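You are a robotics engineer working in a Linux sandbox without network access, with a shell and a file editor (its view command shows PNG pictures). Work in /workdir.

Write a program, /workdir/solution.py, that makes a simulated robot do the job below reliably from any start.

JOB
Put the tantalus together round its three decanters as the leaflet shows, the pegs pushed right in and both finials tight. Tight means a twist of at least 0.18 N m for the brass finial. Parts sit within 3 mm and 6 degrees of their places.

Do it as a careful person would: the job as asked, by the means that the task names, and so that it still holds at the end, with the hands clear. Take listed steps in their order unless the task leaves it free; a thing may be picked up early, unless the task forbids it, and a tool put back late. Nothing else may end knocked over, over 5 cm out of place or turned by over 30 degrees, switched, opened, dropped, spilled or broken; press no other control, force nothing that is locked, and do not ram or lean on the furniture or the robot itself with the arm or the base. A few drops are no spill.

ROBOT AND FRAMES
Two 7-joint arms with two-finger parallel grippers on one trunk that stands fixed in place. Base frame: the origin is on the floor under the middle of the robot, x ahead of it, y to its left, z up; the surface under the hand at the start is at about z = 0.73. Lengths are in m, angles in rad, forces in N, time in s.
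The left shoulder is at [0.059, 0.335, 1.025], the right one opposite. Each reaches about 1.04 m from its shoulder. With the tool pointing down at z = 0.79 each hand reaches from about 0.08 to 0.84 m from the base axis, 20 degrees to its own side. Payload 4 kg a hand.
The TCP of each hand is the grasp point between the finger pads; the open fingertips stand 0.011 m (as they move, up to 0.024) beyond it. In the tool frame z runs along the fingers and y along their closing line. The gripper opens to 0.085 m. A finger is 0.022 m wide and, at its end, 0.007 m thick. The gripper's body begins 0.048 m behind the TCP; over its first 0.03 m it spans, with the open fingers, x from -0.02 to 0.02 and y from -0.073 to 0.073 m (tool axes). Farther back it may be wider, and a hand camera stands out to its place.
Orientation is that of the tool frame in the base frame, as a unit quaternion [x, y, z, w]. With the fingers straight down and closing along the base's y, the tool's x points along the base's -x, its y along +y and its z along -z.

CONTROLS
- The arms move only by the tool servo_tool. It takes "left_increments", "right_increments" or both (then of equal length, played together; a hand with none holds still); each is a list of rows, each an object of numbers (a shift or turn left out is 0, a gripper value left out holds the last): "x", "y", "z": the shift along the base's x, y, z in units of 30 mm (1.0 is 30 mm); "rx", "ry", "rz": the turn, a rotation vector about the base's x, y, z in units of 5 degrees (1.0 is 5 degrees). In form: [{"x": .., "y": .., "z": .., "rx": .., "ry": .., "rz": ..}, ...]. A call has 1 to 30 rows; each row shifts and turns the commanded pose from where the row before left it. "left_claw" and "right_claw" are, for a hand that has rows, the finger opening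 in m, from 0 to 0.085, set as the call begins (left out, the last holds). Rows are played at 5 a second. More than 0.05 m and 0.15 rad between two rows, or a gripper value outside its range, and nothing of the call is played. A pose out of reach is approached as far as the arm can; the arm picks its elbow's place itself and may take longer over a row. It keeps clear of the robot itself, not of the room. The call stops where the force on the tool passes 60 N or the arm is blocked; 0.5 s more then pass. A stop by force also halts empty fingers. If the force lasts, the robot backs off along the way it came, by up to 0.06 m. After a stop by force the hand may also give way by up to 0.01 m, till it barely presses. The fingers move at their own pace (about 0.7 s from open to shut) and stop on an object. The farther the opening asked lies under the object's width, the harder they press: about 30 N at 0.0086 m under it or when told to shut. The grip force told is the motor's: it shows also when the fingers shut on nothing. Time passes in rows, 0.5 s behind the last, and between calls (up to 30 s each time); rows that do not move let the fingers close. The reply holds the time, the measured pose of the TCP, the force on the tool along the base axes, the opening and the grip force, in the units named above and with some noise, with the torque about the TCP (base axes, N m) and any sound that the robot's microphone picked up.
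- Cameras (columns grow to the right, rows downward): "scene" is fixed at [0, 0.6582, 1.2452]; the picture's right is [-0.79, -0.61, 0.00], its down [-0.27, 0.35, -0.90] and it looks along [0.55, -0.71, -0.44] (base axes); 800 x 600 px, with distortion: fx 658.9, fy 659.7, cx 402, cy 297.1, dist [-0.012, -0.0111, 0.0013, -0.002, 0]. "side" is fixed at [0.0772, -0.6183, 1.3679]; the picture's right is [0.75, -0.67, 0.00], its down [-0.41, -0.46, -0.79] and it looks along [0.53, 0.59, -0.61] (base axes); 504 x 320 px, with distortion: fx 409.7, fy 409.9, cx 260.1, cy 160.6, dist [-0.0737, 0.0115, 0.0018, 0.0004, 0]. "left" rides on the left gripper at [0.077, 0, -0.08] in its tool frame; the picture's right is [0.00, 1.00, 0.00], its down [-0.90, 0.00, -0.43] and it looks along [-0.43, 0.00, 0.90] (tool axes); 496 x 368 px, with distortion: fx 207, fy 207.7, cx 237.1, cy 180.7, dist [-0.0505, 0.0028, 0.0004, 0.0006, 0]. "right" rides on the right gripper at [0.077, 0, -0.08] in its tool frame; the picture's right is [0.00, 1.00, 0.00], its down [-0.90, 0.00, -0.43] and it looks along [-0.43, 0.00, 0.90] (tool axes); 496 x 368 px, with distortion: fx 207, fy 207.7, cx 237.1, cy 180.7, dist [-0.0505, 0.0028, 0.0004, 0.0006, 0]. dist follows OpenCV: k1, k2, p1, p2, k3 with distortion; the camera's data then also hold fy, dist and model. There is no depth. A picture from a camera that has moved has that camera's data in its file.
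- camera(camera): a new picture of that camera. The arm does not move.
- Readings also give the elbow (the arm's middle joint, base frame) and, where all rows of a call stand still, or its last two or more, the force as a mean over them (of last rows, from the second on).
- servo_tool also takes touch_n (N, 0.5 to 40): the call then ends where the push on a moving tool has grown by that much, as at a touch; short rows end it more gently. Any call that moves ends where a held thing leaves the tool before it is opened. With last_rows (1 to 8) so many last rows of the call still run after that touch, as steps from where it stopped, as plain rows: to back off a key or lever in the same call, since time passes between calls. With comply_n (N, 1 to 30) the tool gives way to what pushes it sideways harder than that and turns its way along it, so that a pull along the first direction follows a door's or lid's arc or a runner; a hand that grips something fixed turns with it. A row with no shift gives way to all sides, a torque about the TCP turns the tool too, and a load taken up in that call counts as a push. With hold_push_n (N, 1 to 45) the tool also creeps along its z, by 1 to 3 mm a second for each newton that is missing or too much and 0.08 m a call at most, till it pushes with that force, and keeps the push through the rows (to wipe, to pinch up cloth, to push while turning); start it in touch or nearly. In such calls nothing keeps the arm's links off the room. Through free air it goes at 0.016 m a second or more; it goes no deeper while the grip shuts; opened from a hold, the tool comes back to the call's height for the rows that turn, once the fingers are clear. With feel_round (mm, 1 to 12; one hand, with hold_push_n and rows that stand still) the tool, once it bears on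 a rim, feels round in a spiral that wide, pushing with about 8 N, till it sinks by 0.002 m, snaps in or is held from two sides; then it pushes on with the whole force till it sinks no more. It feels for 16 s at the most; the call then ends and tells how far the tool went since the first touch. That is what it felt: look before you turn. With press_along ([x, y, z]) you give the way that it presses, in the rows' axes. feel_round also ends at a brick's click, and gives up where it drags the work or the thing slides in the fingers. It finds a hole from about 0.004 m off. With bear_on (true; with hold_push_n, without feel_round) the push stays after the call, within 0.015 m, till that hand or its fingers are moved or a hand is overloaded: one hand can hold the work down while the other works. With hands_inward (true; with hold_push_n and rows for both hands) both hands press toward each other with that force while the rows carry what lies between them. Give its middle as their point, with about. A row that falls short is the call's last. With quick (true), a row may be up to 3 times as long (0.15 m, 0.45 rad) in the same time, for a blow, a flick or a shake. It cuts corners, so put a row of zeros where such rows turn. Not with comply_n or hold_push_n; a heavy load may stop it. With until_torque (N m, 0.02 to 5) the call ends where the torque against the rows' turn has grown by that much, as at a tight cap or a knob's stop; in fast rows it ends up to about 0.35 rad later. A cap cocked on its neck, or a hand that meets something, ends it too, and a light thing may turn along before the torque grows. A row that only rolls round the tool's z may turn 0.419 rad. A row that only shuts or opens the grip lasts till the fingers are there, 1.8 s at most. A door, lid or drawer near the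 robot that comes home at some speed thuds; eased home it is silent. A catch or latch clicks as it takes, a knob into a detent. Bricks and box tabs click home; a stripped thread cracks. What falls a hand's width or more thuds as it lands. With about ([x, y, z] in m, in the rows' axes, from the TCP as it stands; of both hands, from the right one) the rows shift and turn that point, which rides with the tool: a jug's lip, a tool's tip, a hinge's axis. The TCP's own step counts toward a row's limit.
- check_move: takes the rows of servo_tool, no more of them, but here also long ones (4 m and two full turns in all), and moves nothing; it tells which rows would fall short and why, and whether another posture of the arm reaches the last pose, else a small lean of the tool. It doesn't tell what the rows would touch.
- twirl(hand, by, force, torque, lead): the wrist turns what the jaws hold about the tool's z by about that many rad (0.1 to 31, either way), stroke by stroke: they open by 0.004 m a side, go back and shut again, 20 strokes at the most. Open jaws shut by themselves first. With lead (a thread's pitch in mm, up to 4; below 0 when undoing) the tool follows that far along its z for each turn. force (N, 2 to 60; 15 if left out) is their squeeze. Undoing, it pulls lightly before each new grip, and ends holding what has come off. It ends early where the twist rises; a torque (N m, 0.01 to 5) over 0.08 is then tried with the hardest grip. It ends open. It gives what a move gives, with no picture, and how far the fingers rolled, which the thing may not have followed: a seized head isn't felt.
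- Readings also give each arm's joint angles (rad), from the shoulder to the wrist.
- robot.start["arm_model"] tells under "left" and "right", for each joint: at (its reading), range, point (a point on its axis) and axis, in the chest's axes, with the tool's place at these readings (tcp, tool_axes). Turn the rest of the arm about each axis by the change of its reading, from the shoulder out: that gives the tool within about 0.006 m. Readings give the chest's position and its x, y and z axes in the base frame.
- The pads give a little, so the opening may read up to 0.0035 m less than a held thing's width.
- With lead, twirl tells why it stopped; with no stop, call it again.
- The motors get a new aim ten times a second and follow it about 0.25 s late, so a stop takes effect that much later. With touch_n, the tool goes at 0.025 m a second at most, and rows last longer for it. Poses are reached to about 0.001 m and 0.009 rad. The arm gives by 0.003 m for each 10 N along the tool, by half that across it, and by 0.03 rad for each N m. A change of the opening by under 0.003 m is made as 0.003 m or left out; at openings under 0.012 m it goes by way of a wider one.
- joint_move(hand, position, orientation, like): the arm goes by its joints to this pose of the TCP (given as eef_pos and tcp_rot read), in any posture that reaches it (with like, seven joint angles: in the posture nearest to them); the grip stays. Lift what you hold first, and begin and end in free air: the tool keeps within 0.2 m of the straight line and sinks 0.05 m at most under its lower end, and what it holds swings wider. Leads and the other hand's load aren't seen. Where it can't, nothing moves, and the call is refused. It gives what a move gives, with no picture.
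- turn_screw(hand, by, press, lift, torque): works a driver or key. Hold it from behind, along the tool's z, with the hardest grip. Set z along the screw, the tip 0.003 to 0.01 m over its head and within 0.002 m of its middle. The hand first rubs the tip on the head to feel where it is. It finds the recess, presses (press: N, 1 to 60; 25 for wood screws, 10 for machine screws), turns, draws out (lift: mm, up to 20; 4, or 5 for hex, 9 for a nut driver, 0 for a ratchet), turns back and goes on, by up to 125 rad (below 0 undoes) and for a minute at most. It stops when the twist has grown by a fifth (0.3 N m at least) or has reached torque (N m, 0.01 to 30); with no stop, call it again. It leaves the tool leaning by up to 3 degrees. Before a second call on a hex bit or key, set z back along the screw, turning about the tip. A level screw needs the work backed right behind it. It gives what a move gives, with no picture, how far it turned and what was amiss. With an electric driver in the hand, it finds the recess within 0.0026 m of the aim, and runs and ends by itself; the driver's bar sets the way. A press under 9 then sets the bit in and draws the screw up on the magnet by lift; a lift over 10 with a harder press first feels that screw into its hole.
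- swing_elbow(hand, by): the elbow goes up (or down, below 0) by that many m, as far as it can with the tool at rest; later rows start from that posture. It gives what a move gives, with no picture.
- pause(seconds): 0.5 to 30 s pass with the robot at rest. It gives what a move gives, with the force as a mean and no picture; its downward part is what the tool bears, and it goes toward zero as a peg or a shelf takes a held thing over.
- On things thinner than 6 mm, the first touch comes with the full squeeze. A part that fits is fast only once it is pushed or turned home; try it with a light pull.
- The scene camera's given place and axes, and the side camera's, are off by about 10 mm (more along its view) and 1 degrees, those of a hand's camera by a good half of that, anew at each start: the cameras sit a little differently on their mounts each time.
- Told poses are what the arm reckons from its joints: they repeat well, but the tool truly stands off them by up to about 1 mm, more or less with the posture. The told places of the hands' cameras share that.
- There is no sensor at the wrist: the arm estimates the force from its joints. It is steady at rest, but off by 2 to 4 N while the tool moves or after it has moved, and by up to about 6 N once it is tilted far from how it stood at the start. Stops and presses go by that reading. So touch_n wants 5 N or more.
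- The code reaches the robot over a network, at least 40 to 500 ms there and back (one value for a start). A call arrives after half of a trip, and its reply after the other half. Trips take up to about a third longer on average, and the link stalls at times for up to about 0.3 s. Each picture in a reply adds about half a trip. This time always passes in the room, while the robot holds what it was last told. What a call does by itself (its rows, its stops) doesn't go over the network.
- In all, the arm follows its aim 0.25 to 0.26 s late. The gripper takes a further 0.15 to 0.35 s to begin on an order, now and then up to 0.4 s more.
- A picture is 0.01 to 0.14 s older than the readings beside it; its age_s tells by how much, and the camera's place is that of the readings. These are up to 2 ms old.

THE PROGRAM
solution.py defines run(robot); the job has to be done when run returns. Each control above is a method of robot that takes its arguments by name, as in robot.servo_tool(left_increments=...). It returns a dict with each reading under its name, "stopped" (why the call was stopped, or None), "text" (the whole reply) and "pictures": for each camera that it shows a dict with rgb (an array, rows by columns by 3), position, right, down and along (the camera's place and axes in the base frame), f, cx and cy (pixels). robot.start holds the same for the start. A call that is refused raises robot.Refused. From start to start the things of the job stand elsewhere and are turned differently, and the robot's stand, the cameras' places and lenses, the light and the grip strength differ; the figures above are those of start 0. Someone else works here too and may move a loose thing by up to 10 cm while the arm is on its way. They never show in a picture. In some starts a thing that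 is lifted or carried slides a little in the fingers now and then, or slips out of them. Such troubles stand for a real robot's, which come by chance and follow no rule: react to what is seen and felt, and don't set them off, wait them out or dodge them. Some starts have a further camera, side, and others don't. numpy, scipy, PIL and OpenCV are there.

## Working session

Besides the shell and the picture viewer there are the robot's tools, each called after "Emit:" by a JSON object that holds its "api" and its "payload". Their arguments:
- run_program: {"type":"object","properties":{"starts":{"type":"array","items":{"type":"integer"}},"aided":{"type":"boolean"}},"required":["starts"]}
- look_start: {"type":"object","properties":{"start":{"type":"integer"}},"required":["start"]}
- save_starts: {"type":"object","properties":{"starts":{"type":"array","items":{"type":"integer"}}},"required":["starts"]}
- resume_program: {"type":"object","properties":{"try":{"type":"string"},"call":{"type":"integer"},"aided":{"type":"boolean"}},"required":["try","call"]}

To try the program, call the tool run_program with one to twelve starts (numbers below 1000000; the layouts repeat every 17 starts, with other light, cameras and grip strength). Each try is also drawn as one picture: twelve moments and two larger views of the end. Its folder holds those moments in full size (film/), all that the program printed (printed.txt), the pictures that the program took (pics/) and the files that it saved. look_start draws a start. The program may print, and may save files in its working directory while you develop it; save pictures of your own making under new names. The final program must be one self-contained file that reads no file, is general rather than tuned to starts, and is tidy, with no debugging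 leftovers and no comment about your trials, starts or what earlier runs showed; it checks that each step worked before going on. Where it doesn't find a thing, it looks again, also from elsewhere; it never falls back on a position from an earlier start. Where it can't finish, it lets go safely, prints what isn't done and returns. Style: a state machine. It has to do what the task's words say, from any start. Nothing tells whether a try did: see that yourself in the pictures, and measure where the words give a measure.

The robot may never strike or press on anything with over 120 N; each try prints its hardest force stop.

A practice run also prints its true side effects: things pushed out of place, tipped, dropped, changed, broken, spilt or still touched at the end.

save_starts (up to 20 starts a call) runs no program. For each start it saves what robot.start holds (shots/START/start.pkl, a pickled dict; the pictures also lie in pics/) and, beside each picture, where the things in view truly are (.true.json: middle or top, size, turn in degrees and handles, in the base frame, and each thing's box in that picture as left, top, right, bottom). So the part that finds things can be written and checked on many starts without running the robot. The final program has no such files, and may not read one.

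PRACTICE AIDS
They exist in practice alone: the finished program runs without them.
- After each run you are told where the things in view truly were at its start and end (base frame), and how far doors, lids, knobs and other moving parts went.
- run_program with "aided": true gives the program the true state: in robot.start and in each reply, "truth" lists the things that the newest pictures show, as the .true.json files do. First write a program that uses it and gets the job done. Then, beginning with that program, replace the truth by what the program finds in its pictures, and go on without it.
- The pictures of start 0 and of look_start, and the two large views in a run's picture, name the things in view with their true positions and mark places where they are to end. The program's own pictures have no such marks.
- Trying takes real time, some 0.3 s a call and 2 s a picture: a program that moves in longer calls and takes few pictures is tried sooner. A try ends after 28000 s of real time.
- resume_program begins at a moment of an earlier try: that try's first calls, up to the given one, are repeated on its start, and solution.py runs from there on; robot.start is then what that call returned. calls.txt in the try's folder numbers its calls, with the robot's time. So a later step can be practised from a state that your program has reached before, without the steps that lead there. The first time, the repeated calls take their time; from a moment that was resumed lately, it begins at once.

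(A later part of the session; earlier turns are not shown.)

```bash
cd /workdir && cat src/h_job.py
```

```text
# ---------------------------------------------------------------- the job

TWIST, THREAD_PITCH = 0.25, 1 * MM
MOST_SETBACKS, MOST_ROUNDS = 10, 40


class Job(Worker):
    """The state machine: each state does one piece of work and names the state that follows."""

    def __init__(self, robot):
        super().__init__(robot)
        self.steps, self.plinth_placed = leaflet(self.world), False
        self.rounds, self.setbacks = Counter(), Counter()

    def run(self):
        state = "survey"
        while state != "end":
            self.rounds[state] += 1
            try:
                state = getattr(self, state)()
            except Setback as setback:
                print(f"{state}: {setback}")
                self.setbacks[state] += 1
                state = "recover" if self.setbacks[state] <= MOST_SETBACKS else "give_up"
            if self.rounds[state] > MOST_ROUNDS:
                state = "give_up"

    # ---- states

    def survey(self):
        """Look over the table, first from high up and then closer, and find what is not known."""
        world, first = self.world, self.rounds["survey"] == 1
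        views = [view for arm in self.arms.values() for view in self.look_over(arm, self.rounds["survey"] - 1)]
        volume = Volume(views)
        world.note_table(*volume.table_top())
        mounts = [arm.mount for arm in self.arms.values()] if world.plinth.pose is None else []
        self.find_plinth(views, volume, mounts)
        self.verify(views)
        lost = [part for part in world.parts if not part.sure]
        world.search([part for part in lost if part.shape in (LEAFLET, BAR, POST, DECANTER)], views, volume)
        if first or any(not part.sure for part in lost):
            for hand in HANDS[::-1]:
                views += self.look_round(world.plinth.centre - 0.04 * X, 0.13, [hand])
            world.put(world.plinth, world.refit(world.plinth, world.plinth.pose, views, 6, mounts=mounts)[0])
            self.verify(views)
            world.search([part for part in world.parts if not part.sure], views, Volume(views))
        for part in lost:
            if part.sure and part in world.pieces and not (first and self.lies_as_usual(part)):
                world.reorient(part, self.look_round(part.centre, 0.08) or views)
        world.table |= cv2.dilate(footprints(world.around(*world.fixtures)), np.ones((11, 11)))
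        if missing := [part.name for part in world.pieces if not part.sure]:
            raise Setback("not found: " + ", ".join(missing))
        return "make_room" if all(part.sure for part in world.fixtures) or self.rounds["survey"] > 2 else "survey"

    def seek(self):
        """Look for a lost part round the place where it was last."""
        world = self.world
        for part in [part for part in world.pieces if not part.sure][:1]:
            views = self.look_round(np.r_[part.centre[:2], TABLE], 0.24 if part.shape is POST else 0.18)
            self.verify(views)
            world.search([part], views, Volume(views), norm(FLOOR[..., :2] - part.centre[:2], axis=-1) < 0.2)
            if part.sure:
                world.reorient(part, self.look_round(part.centre, 0.08) or views)
            return "seek" if part.sure else "survey"
        return "make_room"

    def make_room(self):
        """Take the bar from behind the plinth, where the work will shut it off."""
        world = self.world
        if not self.open_slots("pegs"):
            self.keep_free = []
            return "posts"
        self.keep_free = [Part("room to work", WORK_ROOM, pose=work_pose(world, self.steps))]
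        if gaps(BAR.spheres(), world.bar.pose, self.keep_free) > 0:
            return "posts"
        self.bring(world.bar)
        return "make_room"

    def posts(self):
        return "posts" if self.stand_in_place("posts") else "pegs" if self.plinth_placed else "move_plinth"

    def move_plinth(self):
        """Slide the plinth to where nothing fixed is before the peg holes."""
        world, plinth = self.world, self.world.plinth
        goal = work_pose(world, self.steps) if self.open_slots("pegs") else plinth.pose
        self.plinth_placed = stride(between(plinth.pose, goal)) < MM
        if self.plinth_placed:
            return "pegs"
        self.keep_free[0].pose = goal
        if self.clear_away(PLINTH.spheres(), np.array([plinth.pose, *straight(plinth.pose, goal, 6)])[1:]):
            return "move_plinth"
        arm, tool = self.approach(plinth.pose @ WEB_GRIPS, WEB + SLACK, [plinth])
        if not arm:
            raise Setback("the hands don't get at the plinth")
        hold, arm.way_back = inv(plinth.pose) @ tool, arm.pose
        self.spot(plinth, [self.see(arm)], 10 * MM)
        self.settle(arm, backed(plinth.pose @ hold))
        self.creep(arm, plinth.pose @ hold, "plinth")
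        self.set_claw(arm, 0)
        try:
            self.slide(arm, goal @ hold, 4 * MM, touch_n=15)
        finally:
            world.put(plinth, at_rest(PLINTH, arm.pose @ inv(hold)))
        self.let_go(arm)
        self.spot(plinth, [self.see(arm)])
        return "move_plinth"

    def pegs(self):
        """Push a peg right in, with the other hand behind the plinth."""
        world, plinth = self.world, self.world.plinth
        for slot in self.open_slots("pegs")[:1]:
            peg = self.part_for(slot)
            options = teams(slot, plinth.pose, world.around(plinth, peg))
            if not options:
                return self.clear_lane(slot, peg)
            pushers = {pusher for _, pusher, _ in options}
            if slot.part:
                arm, _ = self.approach((peg.pose @ PUSHER)[None], 40 * MM, [peg], pushers)
                if not arm:
                    raise Setback("the hands don't get at the peg")
            else:
                arm = self.fetch(slot, pushers)
            if arm:
                self.locate(slot, [self.see(arm)])
                stay, options = self.other(arm), teams(slot, plinth.pose, world.around(plinth, peg))
                self.back_up(stay, [tool for _, pusher, tool in options if pusher == arm.hand])
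                if arm.load:
                    self.feed(arm, stay, slot)
                slot.done = self.drive_home(arm, stay, slot)
                self.slide(stay, shift(10 * MM * plinth.pose[:3, 1]) @ stay.pose)
                self.withdraw(stay)
                if not slot.done:
                    raise Setback("the peg is not right in")
            return "pegs"
        self.keep_free = []
        return "decanters"

    def decanters(self):
        return "decanters" if self.stand_in_place("decanters") else "stoppers"

    def stoppers(self):
        """Push a stopper into its decanter: in the fingers and then, if need be, with their tips."""
        for slot in self.open_slots("stoppers")[:1]:
            if slot.part:
                self.press_on_top(slot)
            elif arm := self.fetch(slot):
                self.insert(arm, slot)
                self.let_go(arm)
                self.inspect(slot, arm)
            return "stoppers"
        return "bar"

    def bar(self):
        return "bar" if self.stand_in_place("bar") else "finials"

    def finials(self):
        """Start a finial on its stud, or twirl one that is started until it is tight."""
        for slot in self.open_slots("finials")[:1]:
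            if slot.part:
                self.tighten(slot)
            elif arm := self.fetch(slot):
                self.insert(arm, slot)
                arm.load, arm.way_back = None, backed(arm.pose)
                self.screw_down(arm, slot, 4.0)
                self.withdraw(arm)
            return "finials"
        return "check"

    def check(self):
        """Look the whole over; what stands out of its place gets another push or turn."""
        world = self.world
        views = self.look_round(world.plinth.centre + 0.1 * Z, 0.2)
        for step in ("pegs", "finials") if self.rounds["check"] == 1 else ():
            for slot in self.steps[step]:
                near = world.best_views(slot.part, slot.part.pose, views)
                slot.done = len(near) < 2 or not (2.5 if step == "pegs" else 5) * MM < self.measure(slot, near) < np.inf
        return "make_room" if any(map(self.open_slots, self.steps)) else "finish"

    def recover(self):
        """Get both hands free and empty, so that the work can go on from what is there."""
        arms = sorted(self.arms.values(), key=lambda arm: arm.load is not None)
        for arm in arms:
            if arm.load and arm.load.slot:
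                arm.load, arm.way_back = None, backed(arm.pose)
            if not arm.load and 4 * MM < arm.width:
                self.set_claw(arm, arm.width + 6 * MM)
        inside = {arm: straight(arm.pose, arm.way_back, 12) for arm in arms if arm.way_back is not None}
        for arm in inside:
            arm.way_back = None
        if inside:
            self.play(inside)
        for arm in arms:
            if arm.load:
                self.put_anywhere(arm)
            self.park(arm)
        known = self.world.plinth.sure and all(part.pose is not None for part in self.world.pieces)
        return "seek" if known else "survey"

    def give_up(self):
        """Let go safely, as far as that can be done, and tell what is left."""
        try:
            self.recover()
        except Setback as setback:
            print(f"giving up: {setback}")
            for arm in self.arms.values():
                self.set_down_here(arm)
        left = [f"{len(slots)} of the {step}" for step in self.steps if (slots := self.open_slots(step))]
        print("Not done: " + ", ".join(left) if left else "All parts are in, but could not be checked.")
        return "end"

    def finish(self):
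        for arm in self.arms.values():
            self.park(arm)
        print("The tantalus is together.")
        return "end"

    # ---- pieces of work

    def open_slots(self, step):
        """The slots of a step that are still to do: the begun ones, then those with the nearest parts."""
        def farness(slot):
            return min((part.centre[0] for part in slot.parts if part.sure), default=0) - bool(slot.part)

        return sorted((slot for slot in self.steps[step] if not slot.done), key=farness)

    def find_plinth(self, views, volume, mounts):
        """Find the plinth; the first time, that also shows how the cameras sit on the hands."""
        world, plinth = self.world, self.world.plinth
        poses = volume.candidates(plinth, PLINTH.rests[0], FLOOR.reshape(-1, 3), 1)
        for pose in ([] if mounts else [plinth.pose]) + poses:
            pose, quality = world.refit(plinth, PLINTH.like(pose, turn(-Z * np.pi / 2)), views, 12, mounts=mounts)
            if quality > 0.55:
                return world.put(plinth, pose)
        for mount in mounts:
            mount[:] = UPRIGHT
        raise Setback("the plinth is not found")

    def verify(self, views):
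        """Bring the places of the loose parts up to date; those that are gone become unsure."""
        for part in self.world.loose():
            near = self.world.best_views(part, part.pose, views)
            if len(near) > 1:
                part.pose, quality = self.world.refit(part, part.pose, near, 6)
                part.sure = quality > FOUND

    @staticmethod
    def lies_as_usual(part):
        usual = IN_GROOVE if part.shape is PEG else part.shape.rests[0]
        return abs(part.pose[2, 2] - usual[2, 2]) < 0.1 and abs(part.pose[2, 3] - TABLE - usual[2, 3]) < 4 * MM

    def part_for(self, slot):
        """The part that is in a slot, or else the handiest of those that may go there."""
        place = slot.place(self.world.plinth.pose)[:3, 3]
        return slot.part or min((part for part in slot.parts if not part.slot),
                                key=lambda part: (part.snags, norm(part.centre - place)))

    def fetch(self, slot, hands=HANDS):
        """Do the next move toward filling a slot; gives the arm if it holds the part before it."""
        part, home = self.part_for(slot), slot.place(self.world.plinth.pose)
        part.dropped_in = [] if part.shape is PEG else [shift(Z * slot.short) @ home]
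        stop_short = home[:3, 2] * min(slot.short, 0)
        return self.bring(part, Goal(shift(stop_short) @ home, slot.way_out(home) - stop_short, hands))

    def stand_in_place(self, step):
        """Work on the next part of a step that only has to be set in; tells whether there is one."""
        for slot in self.open_slots(step)[:1]:
            if arm := self.fetch(slot):
                self.insert(arm, slot)
                part, slot.out = arm.load, 0
                self.let_go(arm)
                slot.done = self.inspect(slot, arm) < 4 * MM
                if not slot.done:
                    part.slot = None
                    raise Setback(f"the {part.name} does not sit right")
                part.pose[2, 3] -= slot.out
            return True
        return False

    def clear_lane(self, slot, peg):
        """Move a loose part that keeps the hands from a peg hole, or else the plinth."""
        world, pose = self.world, self.world.plinth.pose
        options = teams(slot, pose, world.around(world.plinth, peg, *world.loose()))
        if not options:
            return "move_plinth"
        home, backstop = pose @ slot.pose, shift(10 * MM * pose[:3, 1]) @ options[0][2]
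        lane = shift(np.outer((0, 0.5, 1), slot.way_out(home))) @ home @ PUSHER
        behind = np.array([options[0][2], backstop, backed(backstop, HOVER / 2), backed(backstop)])
        if not (self.clear_away(ROUND_A_PEG, lane, [peg]) or self.clear_away(SHUT, behind, [peg])):
            raise Setback("the way to the peg hole can't be cleared")
        return "pegs"

    def press_on_top(self, slot):
        """Press a stopper down with the shut fingertips, until these feel it to be home."""
        part, home = slot.part, slot.place(self.world.plinth.pose)
        top = apply(home, Z * (STOPPER.high[2] + tip_reach(0)))[0]
        arm, tool = self.approach(shift(top + Z * (slot.out + 6 * MM)) @ STOPPER.spins @ DOWN, 0, [part])
        if not arm:
            raise Setback(f"the hands don't get at the {part.name}")
        arm.way_back = arm.pose
        self.slide(arm, tool, 5 * MM, touch_n=7)
        for limit in (22, 34, 48):
            _, force = self.push(arm, -Z, arm.pose[2, 3] - top[2] + 6 * MM, limit)
            slot.out = arm.pose[2, 3] - top[2]
            if slot.out < 1.5 * MM:
                break
        self.withdraw(arm)
        if force < limit:
            part.sure, part.slot = False, None
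            raise Setback(f"the {part.name} is not in its place")
        part.pose, slot.done = shift(Z * slot.out) @ home, slot.out < 3 * MM
        if not slot.done:
            raise Setback(f"the {part.name} does not go right down")

    def screw_down(self, arm, slot, by):
        """Twirl the finial between the fingers by an angle; tells whether it got tight."""
        reply = self.call("twirl", hand=arm.hand, by=by, torque=TWIST, lead=THREAD_PITCH / MM)
        slot.out = max(0, slot.out - THREAD_PITCH * reply.get("fingers rolled", 0) / (2 * np.pi))
        if reply["stopped"] and "torque asked" not in reply["stopped"]:
            raise Setback(reply["stopped"])
        return bool(reply["stopped"])

    def tighten(self, slot):
        """Grip a finial afresh over its stud and twirl it until the twist is reached."""
        part, grip = slot.part, min(HOLDS[FINIAL], key=lambda hold: hold.cost)
        arm, tool = self.approach(shift(part.pose[:3, 3]) @ FINIAL.spins @ grip.pose, grip.width + SLACK, [part])
        if not arm:
            raise Setback("the hands don't get at the finial")
        if self.inspect(slot, arm) > slot.depth - 2 * MM:
            part.slot = None
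            raise Setback("the finial is not on its stud")
        tool[:3, 3] = part.pose[:3, 3] + grip.pose[:3, 3]
        arm.way_back = backed(tool)
        self.settle(arm, arm.way_back)
        self.creep(arm, tool, part.name)
        self.settle(arm, tool)
        tight = any(self.screw_down(arm, slot, 12.0) for _ in range(5))
        self.let_go(arm)
        slot.done = self.inspect(slot, arm) < 4.5 * MM and tight
        if not slot.done:
            raise Setback("the finial is not tight")

    def set_down_here(self, arm):
        """As a last resort, lower the load onto whatever is under it and leave it there."""
        try:
            if arm.load:
                self.lower(arm, shift(Z * -headroom(arm.spheres(), arm.pose)) @ arm.pose)
                self.let_go(arm)
        except Setback as setback:
            print(f"giving up: {setback}")


def run(robot):
    Job(robot).run()
```

```bash
cd /workdir && cat src/g_skills.py
```

```text
# ---------------------------------------------------------------- skills

HIGH_VIEWS = ((0.45, 0.15, 10), (0.62, 0.22, 20), (0.5, 0.38, 90),
              (0.55, 0.05, 90), (0.5, 0.18, 180), (0.52, 0.17, 260))
USUAL_JOINTS = [0.0, 0.2, 0.0, 1.5, 0.0, 1.4, 1.8]
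SEATED, AMISS = (1.2, 1.2, 1.5, 0.7, 0.7, 1.5), (3, 3, 8, 3, 3, 3)
NUDGES = [np.sqrt(0.9 * k) * np.array([np.cos(2.4 * k), np.sin(2.4 * k)]) for k in range(14)]
PEG_NUDGES = sorted(grid((0, 2.2, -2.2), (0, 2.6, -2.4, 5.2, 7.8)) * MM,
                    key=lambda nudge: norm((nudge - (0, MM)) * (2, 1)))


def tool_at(hand, x, y, z, heading):
    """The pose of a tool that points down, with y and the heading counted outward."""
    return to_poses(np.array([x, OUTWARD[hand] * y, z, 0, 0, OUTWARD[hand] * heading * DEG]))


class Worker(Rig):
    """What the robot can do with the things on the table: look, take, put down and fit."""

    def __init__(self, robot):
        super().__init__(robot)
        self.world, self.lights, self.keep_free = World(), {}, []

    # ---- getting about

    def obstacles(self, arm, *left_out):
        return self.world.around(arm.load, *left_out) + [Part("hand", HAND, pose=self.other(arm).pose)]

    def inland(self):
        """The bounds within which parts are carried: well over the table."""
        return self.world.top + [[0.08], [-0.08]]

    def try_travel(self, arm, tool, claw=None):
        """Go to a tool pose by a clear path; tells whether there is one."""
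        if arm.swivel > 0.5 and not arm.tangled:
            self.call("swing_elbow", hand=arm.hand, by=0.3)
        path = find_path(arm.hand, arm.state, to_states(arm.hand, tool), arm.spheres(claw),
                         self.obstacles(arm), self.inland() if arm.load else None)
        if path is None or not self.can_follow(arm, path):
            return False
        self.follow(arm, path, claw)
        return True

    def travel(self, arm, tool, claw=None):
        if not self.try_travel(arm, tool, claw):
            raise Setback(f"there is no clear path for the {arm.hand} hand")

    def park(self, arm):
        """Take an arm out of the other's way; one that is tangled gets its usual posture back."""
        parked, high = tool_at(arm.hand, 0.43, 0.47, 1.05, 80), tool_at(arm.hand, 0.44, 0.33, 1.11, 80)
        if not arm.tangled and (stride(between(arm.pose, parked)) < 20 * MM or self.try_travel(arm, parked)):
            return
        for _ in range(6):
            if arm.pose[2, 3] > 1.09 or any(self.try_travel(arm, tool_at(arm.hand, 0.42, 0.3, 1.1, heading))
                                            for heading in (180, 100, 260, 40, 320)):
                self.call("joint_move", hand=arm.hand, position=high[:3, 3].tolist(), like=USUAL_JOINTS,
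                          orientation=Rotation.from_matrix(high[:3, :3]).as_quat().tolist())
                break
            self.creep(arm, shift(LIFT) @ backed(arm.pose, 10 * MM), "free air")
        self.travel(arm, parked)

    def get_ready(self, arm):
        """Leave the table to one arm."""
        self.park(self.other(arm))
        if arm.tangled:
            self.park(arm)

    def approach(self, tools, opening, left_out=(), hands=HANDS, costs=0, hover=HOVER):
        """Hover before the handiest of some tool poses; gives the arm and the pose, or Nones."""
        options = []
        for arm in (self.arms[hand] for hand in hands):
            total = costs + 0.4 * stride(to_states(arm.hand, tools) - arm.state) + effort(
                arm.hand, tools, [-hover * tools[:, :3, 2]], hand_spheres(opening), self.world.around(*left_out))
            options += [(total[k], arm, tools[k]) for k in np.flatnonzero(np.isfinite(total))]
        for _, arm, tool in sorted(options, key=lambda option: option[0])[:8]:
            self.get_ready(arm)
            if self.try_travel(arm, backed(tool, hover), opening):
                return arm, tool
        return None, None

    def withdraw(self, arm):
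        """Leave the things by the way that the hand came."""
        self.slide(arm, arm.way_back)
        arm.way_back = None

    # ---- looking

    def see(self, arm):
        view = self.look(arm)
        view.sort_colours(self.lights[arm.hand])
        return view

    def look_over(self, arm, attempt):
        """Pictures of the table from high up; each further attempt looks from elsewhere."""
        self.get_ready(arm)
        views, other_way = [], np.sin(2.0 * attempt) * np.array([-0.05, 0.08, 25])
        for x, y, heading in HIGH_VIEWS + other_way:
            if any(self.try_travel(arm, tool_at(arm.hand, x, y, z, heading), OPEN) for z in (1.02, 1.07)):
                views.append(self.look(arm))
        if not views:
            raise Setback(f"the {arm.hand} hand gets nowhere to look")
        if arm.hand not in self.lights:
            self.lights[arm.hand] = table_light(views)
        for view in views:
            view.sort_colours(self.lights[arm.hand])
        return views

    def look_round(self, point, distance, hands=HANDS):
        """Pictures of a point from four sides, with the tool a distance from it or more."""
        views = []
        for side in range(4):
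            heading, lean, across, farther = grid(90 * side + np.array([-30, 0, 30]), (0, -25, 25),
                                                  (0, -25, 25), (0, 0.05, 0.11)).T
            states = np.c_[np.tile(point, (len(lean), 1)), np.c_[across, lean, heading] * DEG]
            tools = to_poses(states) @ shift(np.outer(distance + farther, -Z))
            costs = 10 * farther + (abs(across) + abs(lean + 10)) / 80
            clear = gaps(hand_spheres(OPEN), tools, self.world.around()) > 0.9 * BERTH
            arm, _ = self.approach(tools[clear], OPEN, (), hands, costs[clear], 0)
            if arm:
                views.append(self.see(arm))
        return views

    def spot(self, part, views, within=np.inf):
        """Note where a part, or the plinth, lies now; that should be near where it was."""
        pose, quality = self.world.follow_up(part, views)
        if quality < FOUND or stride(between(part.pose, pose)) > within:
            part.sure = False
            raise Setback(f"the {part.name} is not where it was")
        self.world.put(part, pose)

    def track(self, arm, view):
        """Note how the load sits in the fingers now."""
        arm.load.pose = self.world.follow_load(arm.load, view, arm.taken_at)
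        arm.grip = inv(arm.load.pose) @ arm.pose

    def locate(self, slot, views):
        """Note where the plinth and what bears a slot stand; gives the slot's place."""
        world, plinth = self.world, self.world.plinth
        for host in slot.hosts:
            world.find_upright(host.part, host.part.shape.like(plinth.pose @ host.pose, host.part.pose), views)
        near = [] if slot.hosts else world.best_views(plinth, plinth.pose, views)
        if near and slot.parts[0].shape is DECANTER:
            pose, quality = world.refit(plinth, plinth.pose, near, 3, STANDING)
            return slot.place(pose if quality > 0.6 else plinth.pose)
        if near:
            self.spot(plinth, near)
        return slot.place(plinth.pose)

    def measure(self, slot, views):
        """How far a part stands out of its slot, by the views; endless if it is awry or gone."""
        part, home = slot.part, self.locate(slot, views)
        home = part.shape.like(home, part.pose)
        part.pose = home @ shift(Z * np.sign(slot.depth) * slot.out)
        pose, quality = self.world.follow_up(part, views, doubt(SEATED, home), doubt(AMISS, home))
        middle = shift(part.shape.middle)
        off = between(UPRIGHT, inv(home @ middle) @ pose @ middle)
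        if quality < FOUND or norm(off[:2]) > 4 * MM + 0.05 * abs(off[2]) or norm(off[3:]) > 7 * DEG:
            return np.inf
        part.pose, slot.out = shift(home[:3, :3] @ off[:3]) @ home, off[2] * np.sign(slot.depth)
        return slot.out

    def inspect(self, slot, arm):
        """Look how a part sits in its slot; gives how far it stands out."""
        part, out = slot.part, self.measure(slot, [self.see(arm)])
        if np.isinf(out):
            part.sure, part.slot = False, None
            raise Setback(f"the {part.name} is not in its place")
        return out

    # ---- taking and leaving

    def take(self, arm, part, leg):
        """Grip a part as a leg says, wherever the camera then shows it to be, and lift it."""
        hold = inv(part.pose) @ leg.take
        self.travel(arm, backed(leg.take), leg.width + SLACK)
        for _ in range(3):
            view = self.see(arm)
            self.spot(part, [view], 20 * MM)
            error = stride(between(arm.pose, backed(part.pose @ hold)))
            self.settle(arm, backed(part.pose @ hold))
            if error < 4 * MM:
                break
        arm.way_back = arm.pose
        self.creep(arm, part.pose @ hold, part.name)
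        pose, quality = self.world.follow_up(part, [view, self.see(arm)])
        if quality > FOUND and stride(between(arm.pose, pose @ hold)) < 6 * MM:
            part.pose = pose
        self.settle(arm, part.pose @ hold)
        self.set_claw(arm, 0)
        if abs(arm.width - leg.width) > 4 * MM:
            self.set_claw(arm, leg.width + SLACK)
            part.sure = False
            raise Setback(f"the fingers did not get the {part.name}")
        left_over = between(UPRIGHT, inv(part.pose @ hold) @ arm.pose) * (1, 0, 1, 0, 1, 0)
        arm.load, arm.grip = part, hold @ moved(UPRIGHT, left_over)
        arm.taken_at, arm.way_back = arm.pose, shift(LIFT) @ arm.pose
        self.withdraw(arm)

    def let_go(self, arm):
        """Open the fingers and draw them back."""
        arm.load, arm.way_back = None, backed(arm.pose)
        self.set_claw(arm, arm.width + 0.7 * SLACK)
        self.withdraw(arm)

    def put_down(self, arm, pose):
        """Set the load down on the table, from where it hangs over its place."""
        part = arm.load
        self.track(arm, self.see(arm))
        tool = part.shape.like(pose, part.pose) @ arm.grip
        arm.way_back = shift(LIFT) @ tool
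        self.settle(arm, arm.way_back)
        self.lower(arm, tool)
        self.let_go(arm)
        part.pose = at_rest(part.shape, part.pose)
        self.spot(part, [self.see(arm)], 20 * MM)

    def put_anywhere(self, arm):
        """Set the load down at the handiest free place."""
        part, spheres, options = arm.load, hand_spheres(arm.width + SLACK), []
        for pose, cost, _ in stops(self.world, part, self.keep_free):
            poses = pose @ part.shape.spins
            drops = (-headroom(spheres, poses @ arm.grip)).clip(0, 0.02)
            poses = shift(np.outer(drops, Z)) @ poses
            tools = shift(2 * MM * Z) @ poses @ arm.grip
            costs = (cost + 100 * drops + 0.6 * stride(to_states(arm.hand, tools) - arm.state)
                     + effort(arm.hand, tools, [LIFT], spheres, self.obstacles(arm)))
            options += [(costs[k], poses[k]) for k in np.argsort(costs)[:2] if np.isfinite(costs[k])]
        for _, pose in sorted(options, key=lambda option: option[0])[:12]:
            if self.try_travel(arm, shift(LIFT) @ pose @ arm.grip):
                return self.put_down(arm, pose)
        raise Setback(f"there is no place to put the {part.name} down")

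    def can_carry(self, arm, part, leg, way):
        """Whether there are clear paths, within the arm's reach, for all of a leg."""
        take, leave = (to_states(arm.hand, tool) for tool in (leg.take, leg.leave))
        hover, lifted, before = (state + np.r_[by, 0, 0, 0] for state, by in (
            (take, -HOVER * leg.take[:3, 2]), (take, LIFT), (leave, way)))
        laden = np.vstack([hand_spheres(leg.width), part.shape.spheres(inv(part.pose) @ leg.take)])
        there = find_path(arm.hand, arm.state, hover, arm.spheres(leg.width + SLACK), self.obstacles(arm))
        if there is None:
            return False
        onward = find_path(arm.hand, lifted, before, laden, self.obstacles(arm, part), self.inland())
        return onward is not None and self.can_follow(arm, np.array([*there, take, *onward, leave]))

    def bring(self, part, goal=None, waiting=()):
        """Do the next move toward a goal, or set a part aside.

        Gives the arm if it now holds the part before the goal. waiting lists the parts for
        which this one is being taken out of the way.
        """
        world, states = self.world, [arm.state for arm in self.arms.values()]
        for leg in itertools.islice(plan(world, part, goal, world.around(part), self.keep_free, states), 30):
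            arm, way = self.arms[leg.hand], goal.way if leg.stop is None else LIFT
            self.get_ready(arm)
            part.tried[leg.hand, leg.hold] += 1
            if self.can_carry(arm, part, leg, way):
                pose = leg.leave @ inv(leg.take) @ part.pose
                self.take(arm, part, leg)
                self.travel(arm, shift(way) @ pose @ arm.grip)
                return arm if leg.stop is None else self.put_down(arm, pose)
        fixed = world.around(part, *(other for other in world.loose() if other not in waiting))
        for leg in itertools.islice(plan(world, part, goal, fixed, self.keep_free, states), 10):
            tools = np.array([leg.take, backed(leg.take), leg.leave, backed(leg.leave)])
            if len(waiting) < 3 and self.clear_away(hand_spheres(leg.width + SLACK), tools, (*waiting, part)):
                return None
        part.snags, part.sure = part.snags + 1, False
        raise Setback(f"the hands don't get at the {part.name}")

    def clear_away(self, spheres, tools, waiting=()):
        """Move the loose part that is most in the way of spheres; tells whether there is one."""
        near = {part: gaps(spheres, tools, [part]).min() for part in self.world.loose() if part not in waiting}
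        part = min(near, key=near.get, default=None)
        if part is None or near[part] > 8 * MM:
            return False
        self.bring(part, None, waiting)
        return True

    # ---- fitting

    def line_up(self, arm, slot, views):
        """Hold the load squarely before its slot; gives the tool's pose for the load at home."""
        for _ in range(4):
            views.append(self.see(arm))
            self.track(arm, views[-1])
            home = self.locate(slot, views)
            tool = arm.load.shape.like(home, arm.load.pose) @ arm.grip
            before = shift(slot.way_out(home)) @ tool
            error = stride(between(arm.pose, before))
            if min(headroom(arm.spheres(), before), gaps(hand_spheres(arm.width), before, self.obstacles(arm))) < 0:
                raise Setback(f"the {arm.load.name} sits awry in the fingers")
            if error > 12 * MM:
                self.travel(arm, before)
                views.clear()
            self.settle(arm, before)
            if error < 1.5 * MM:
                break
        arm.way_back = arm.pose
        return tool

    def look_along(self, arm):
        """Pictures from either side of the hand's place, along the load, and back to that place."""
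        start, views = arm.pose, []
        along = arm.load.pose[:3, 0] * np.sign(arm.load.pose[:3, 0] @ start[:3, 0])
        for by in (-0.07, 0.1):
            if self.try_travel(arm, shift(along * by + (-0.045, 0, 0.02)) @ start):
                views.append(self.see(arm))
        self.travel(arm, start)
        return views

    def insert(self, arm, slot):
        """Lower the load into its slot until it bears, trying again where it meets the rim."""
        part, plinth = arm.load, self.world.plinth
        views = self.look_along(arm) if len(slot.hosts) == 2 else []
        for nudge in NUDGES:
            tool = shift(plinth.pose[:3, :2] @ nudge * slot.play) @ self.line_up(arm, slot, views)
            self.settle(arm, shift(Z * (slot.depth + 8 * MM)) @ tool)
            bears, gone = self.lower(arm, shift(Z * slot.short) @ tool), 0
            if part.shape is STOPPER:
                gone, force = self.push(arm, -Z, arm.pose[2, 3] - tool[2, 3] + 7 * MM, 20)
                bears = bears or force > 6
            self.track(arm, self.see(arm))
            slot.out = part.pose[2, 3] - slot.place(plinth.pose)[2, 3]
            if not bears and slot.out < slot.short - 4 * MM:
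                break
            if slot.out < slot.within or gone > 6 * MM:
                part.slot, slot.out, arm.way_back = slot, max(slot.out, 0), None
                return
            self.slide(arm, shift(Z * (slot.depth + slot.lead - slot.out)) @ arm.pose)
            del views[2 * (len(slot.hosts) == 2):]
        plinth.sure = False
        raise Setback(f"the {part.name} does not go in")

    def feed(self, arm, stay, slot):
        """Push the peg in the fingers most of the way into its hole, against the other hand."""
        for nudge in PEG_NUDGES:
            tool = self.line_up(arm, slot, [])
            home = slot.place(self.world.plinth.pose)
            ahead = home[:3, 2]
            self.settle(arm, shift(slot.way_out(home) + nudge @ [home[:3, 0], Z]) @ tool)
            gone, _ = self.push(arm, ahead, 12 * MM - slot.lead, 14, stay)
            if gone > 6 * MM - slot.lead:
                arm.load.slot, arm.load, arm.way_back = slot, None, None
                gone += self.push(arm, ahead, slot.short - slot.depth - slot.lead - gone, 21, stay)[0]
                slot.out = -slot.depth - slot.lead - gone
                slot.part.pose = home @ shift(-Z * slot.out)
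                return self.let_go(arm)
            self.withdraw(arm)
        raise Setback("the peg does not go in")

    def back_up(self, stay, tools):
        """Set a shut hand against the back of the plinth, in one of some tool poses."""
        back = self.world.plinth.pose[:3, 1]
        for tool in tools[:10]:
            behind = shift(10 * MM * back) @ tool
            if self.try_travel(stay, backed(behind), 0):
                stay.way_back = backed(behind)
                self.creep(stay, behind, "back of the plinth")
                return self.creep(stay, shift(-1.5 * MM * back) @ tool, "back of the plinth")
        raise Setback("the other hand does not get behind the plinth")

    def drive_home(self, arm, stay, slot):
        """Push a peg that sticks out with the shut fingertips; tells whether it is then home."""
        out = self.inspect(slot, arm)
        for limit in (22, 36):
            home = slot.place(self.world.plinth.pose)
            tool = shift(-home[:3, 2] * (out + 5 * MM)) @ home @ PUSHER
            arm.way_back = backed(tool)
            self.slide(arm, arm.way_back, claw=0)
            self.creep(arm, tool, "peg")
            self.settle(arm, tool)
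            gone, force = self.push(arm, home[:3, 2], out + 12 * MM, limit, stay)
            self.slide(arm, shift(-5 * MM * home[:3, 2]) @ arm.pose)
            self.withdraw(arm)
            self.set_claw(arm, 40 * MM)
            slot.out = max(0, out + 5 * MM - gone)
            out = self.inspect(slot, arm)
            if force > limit and out < 1.5 * MM:
                return True
        return False
```

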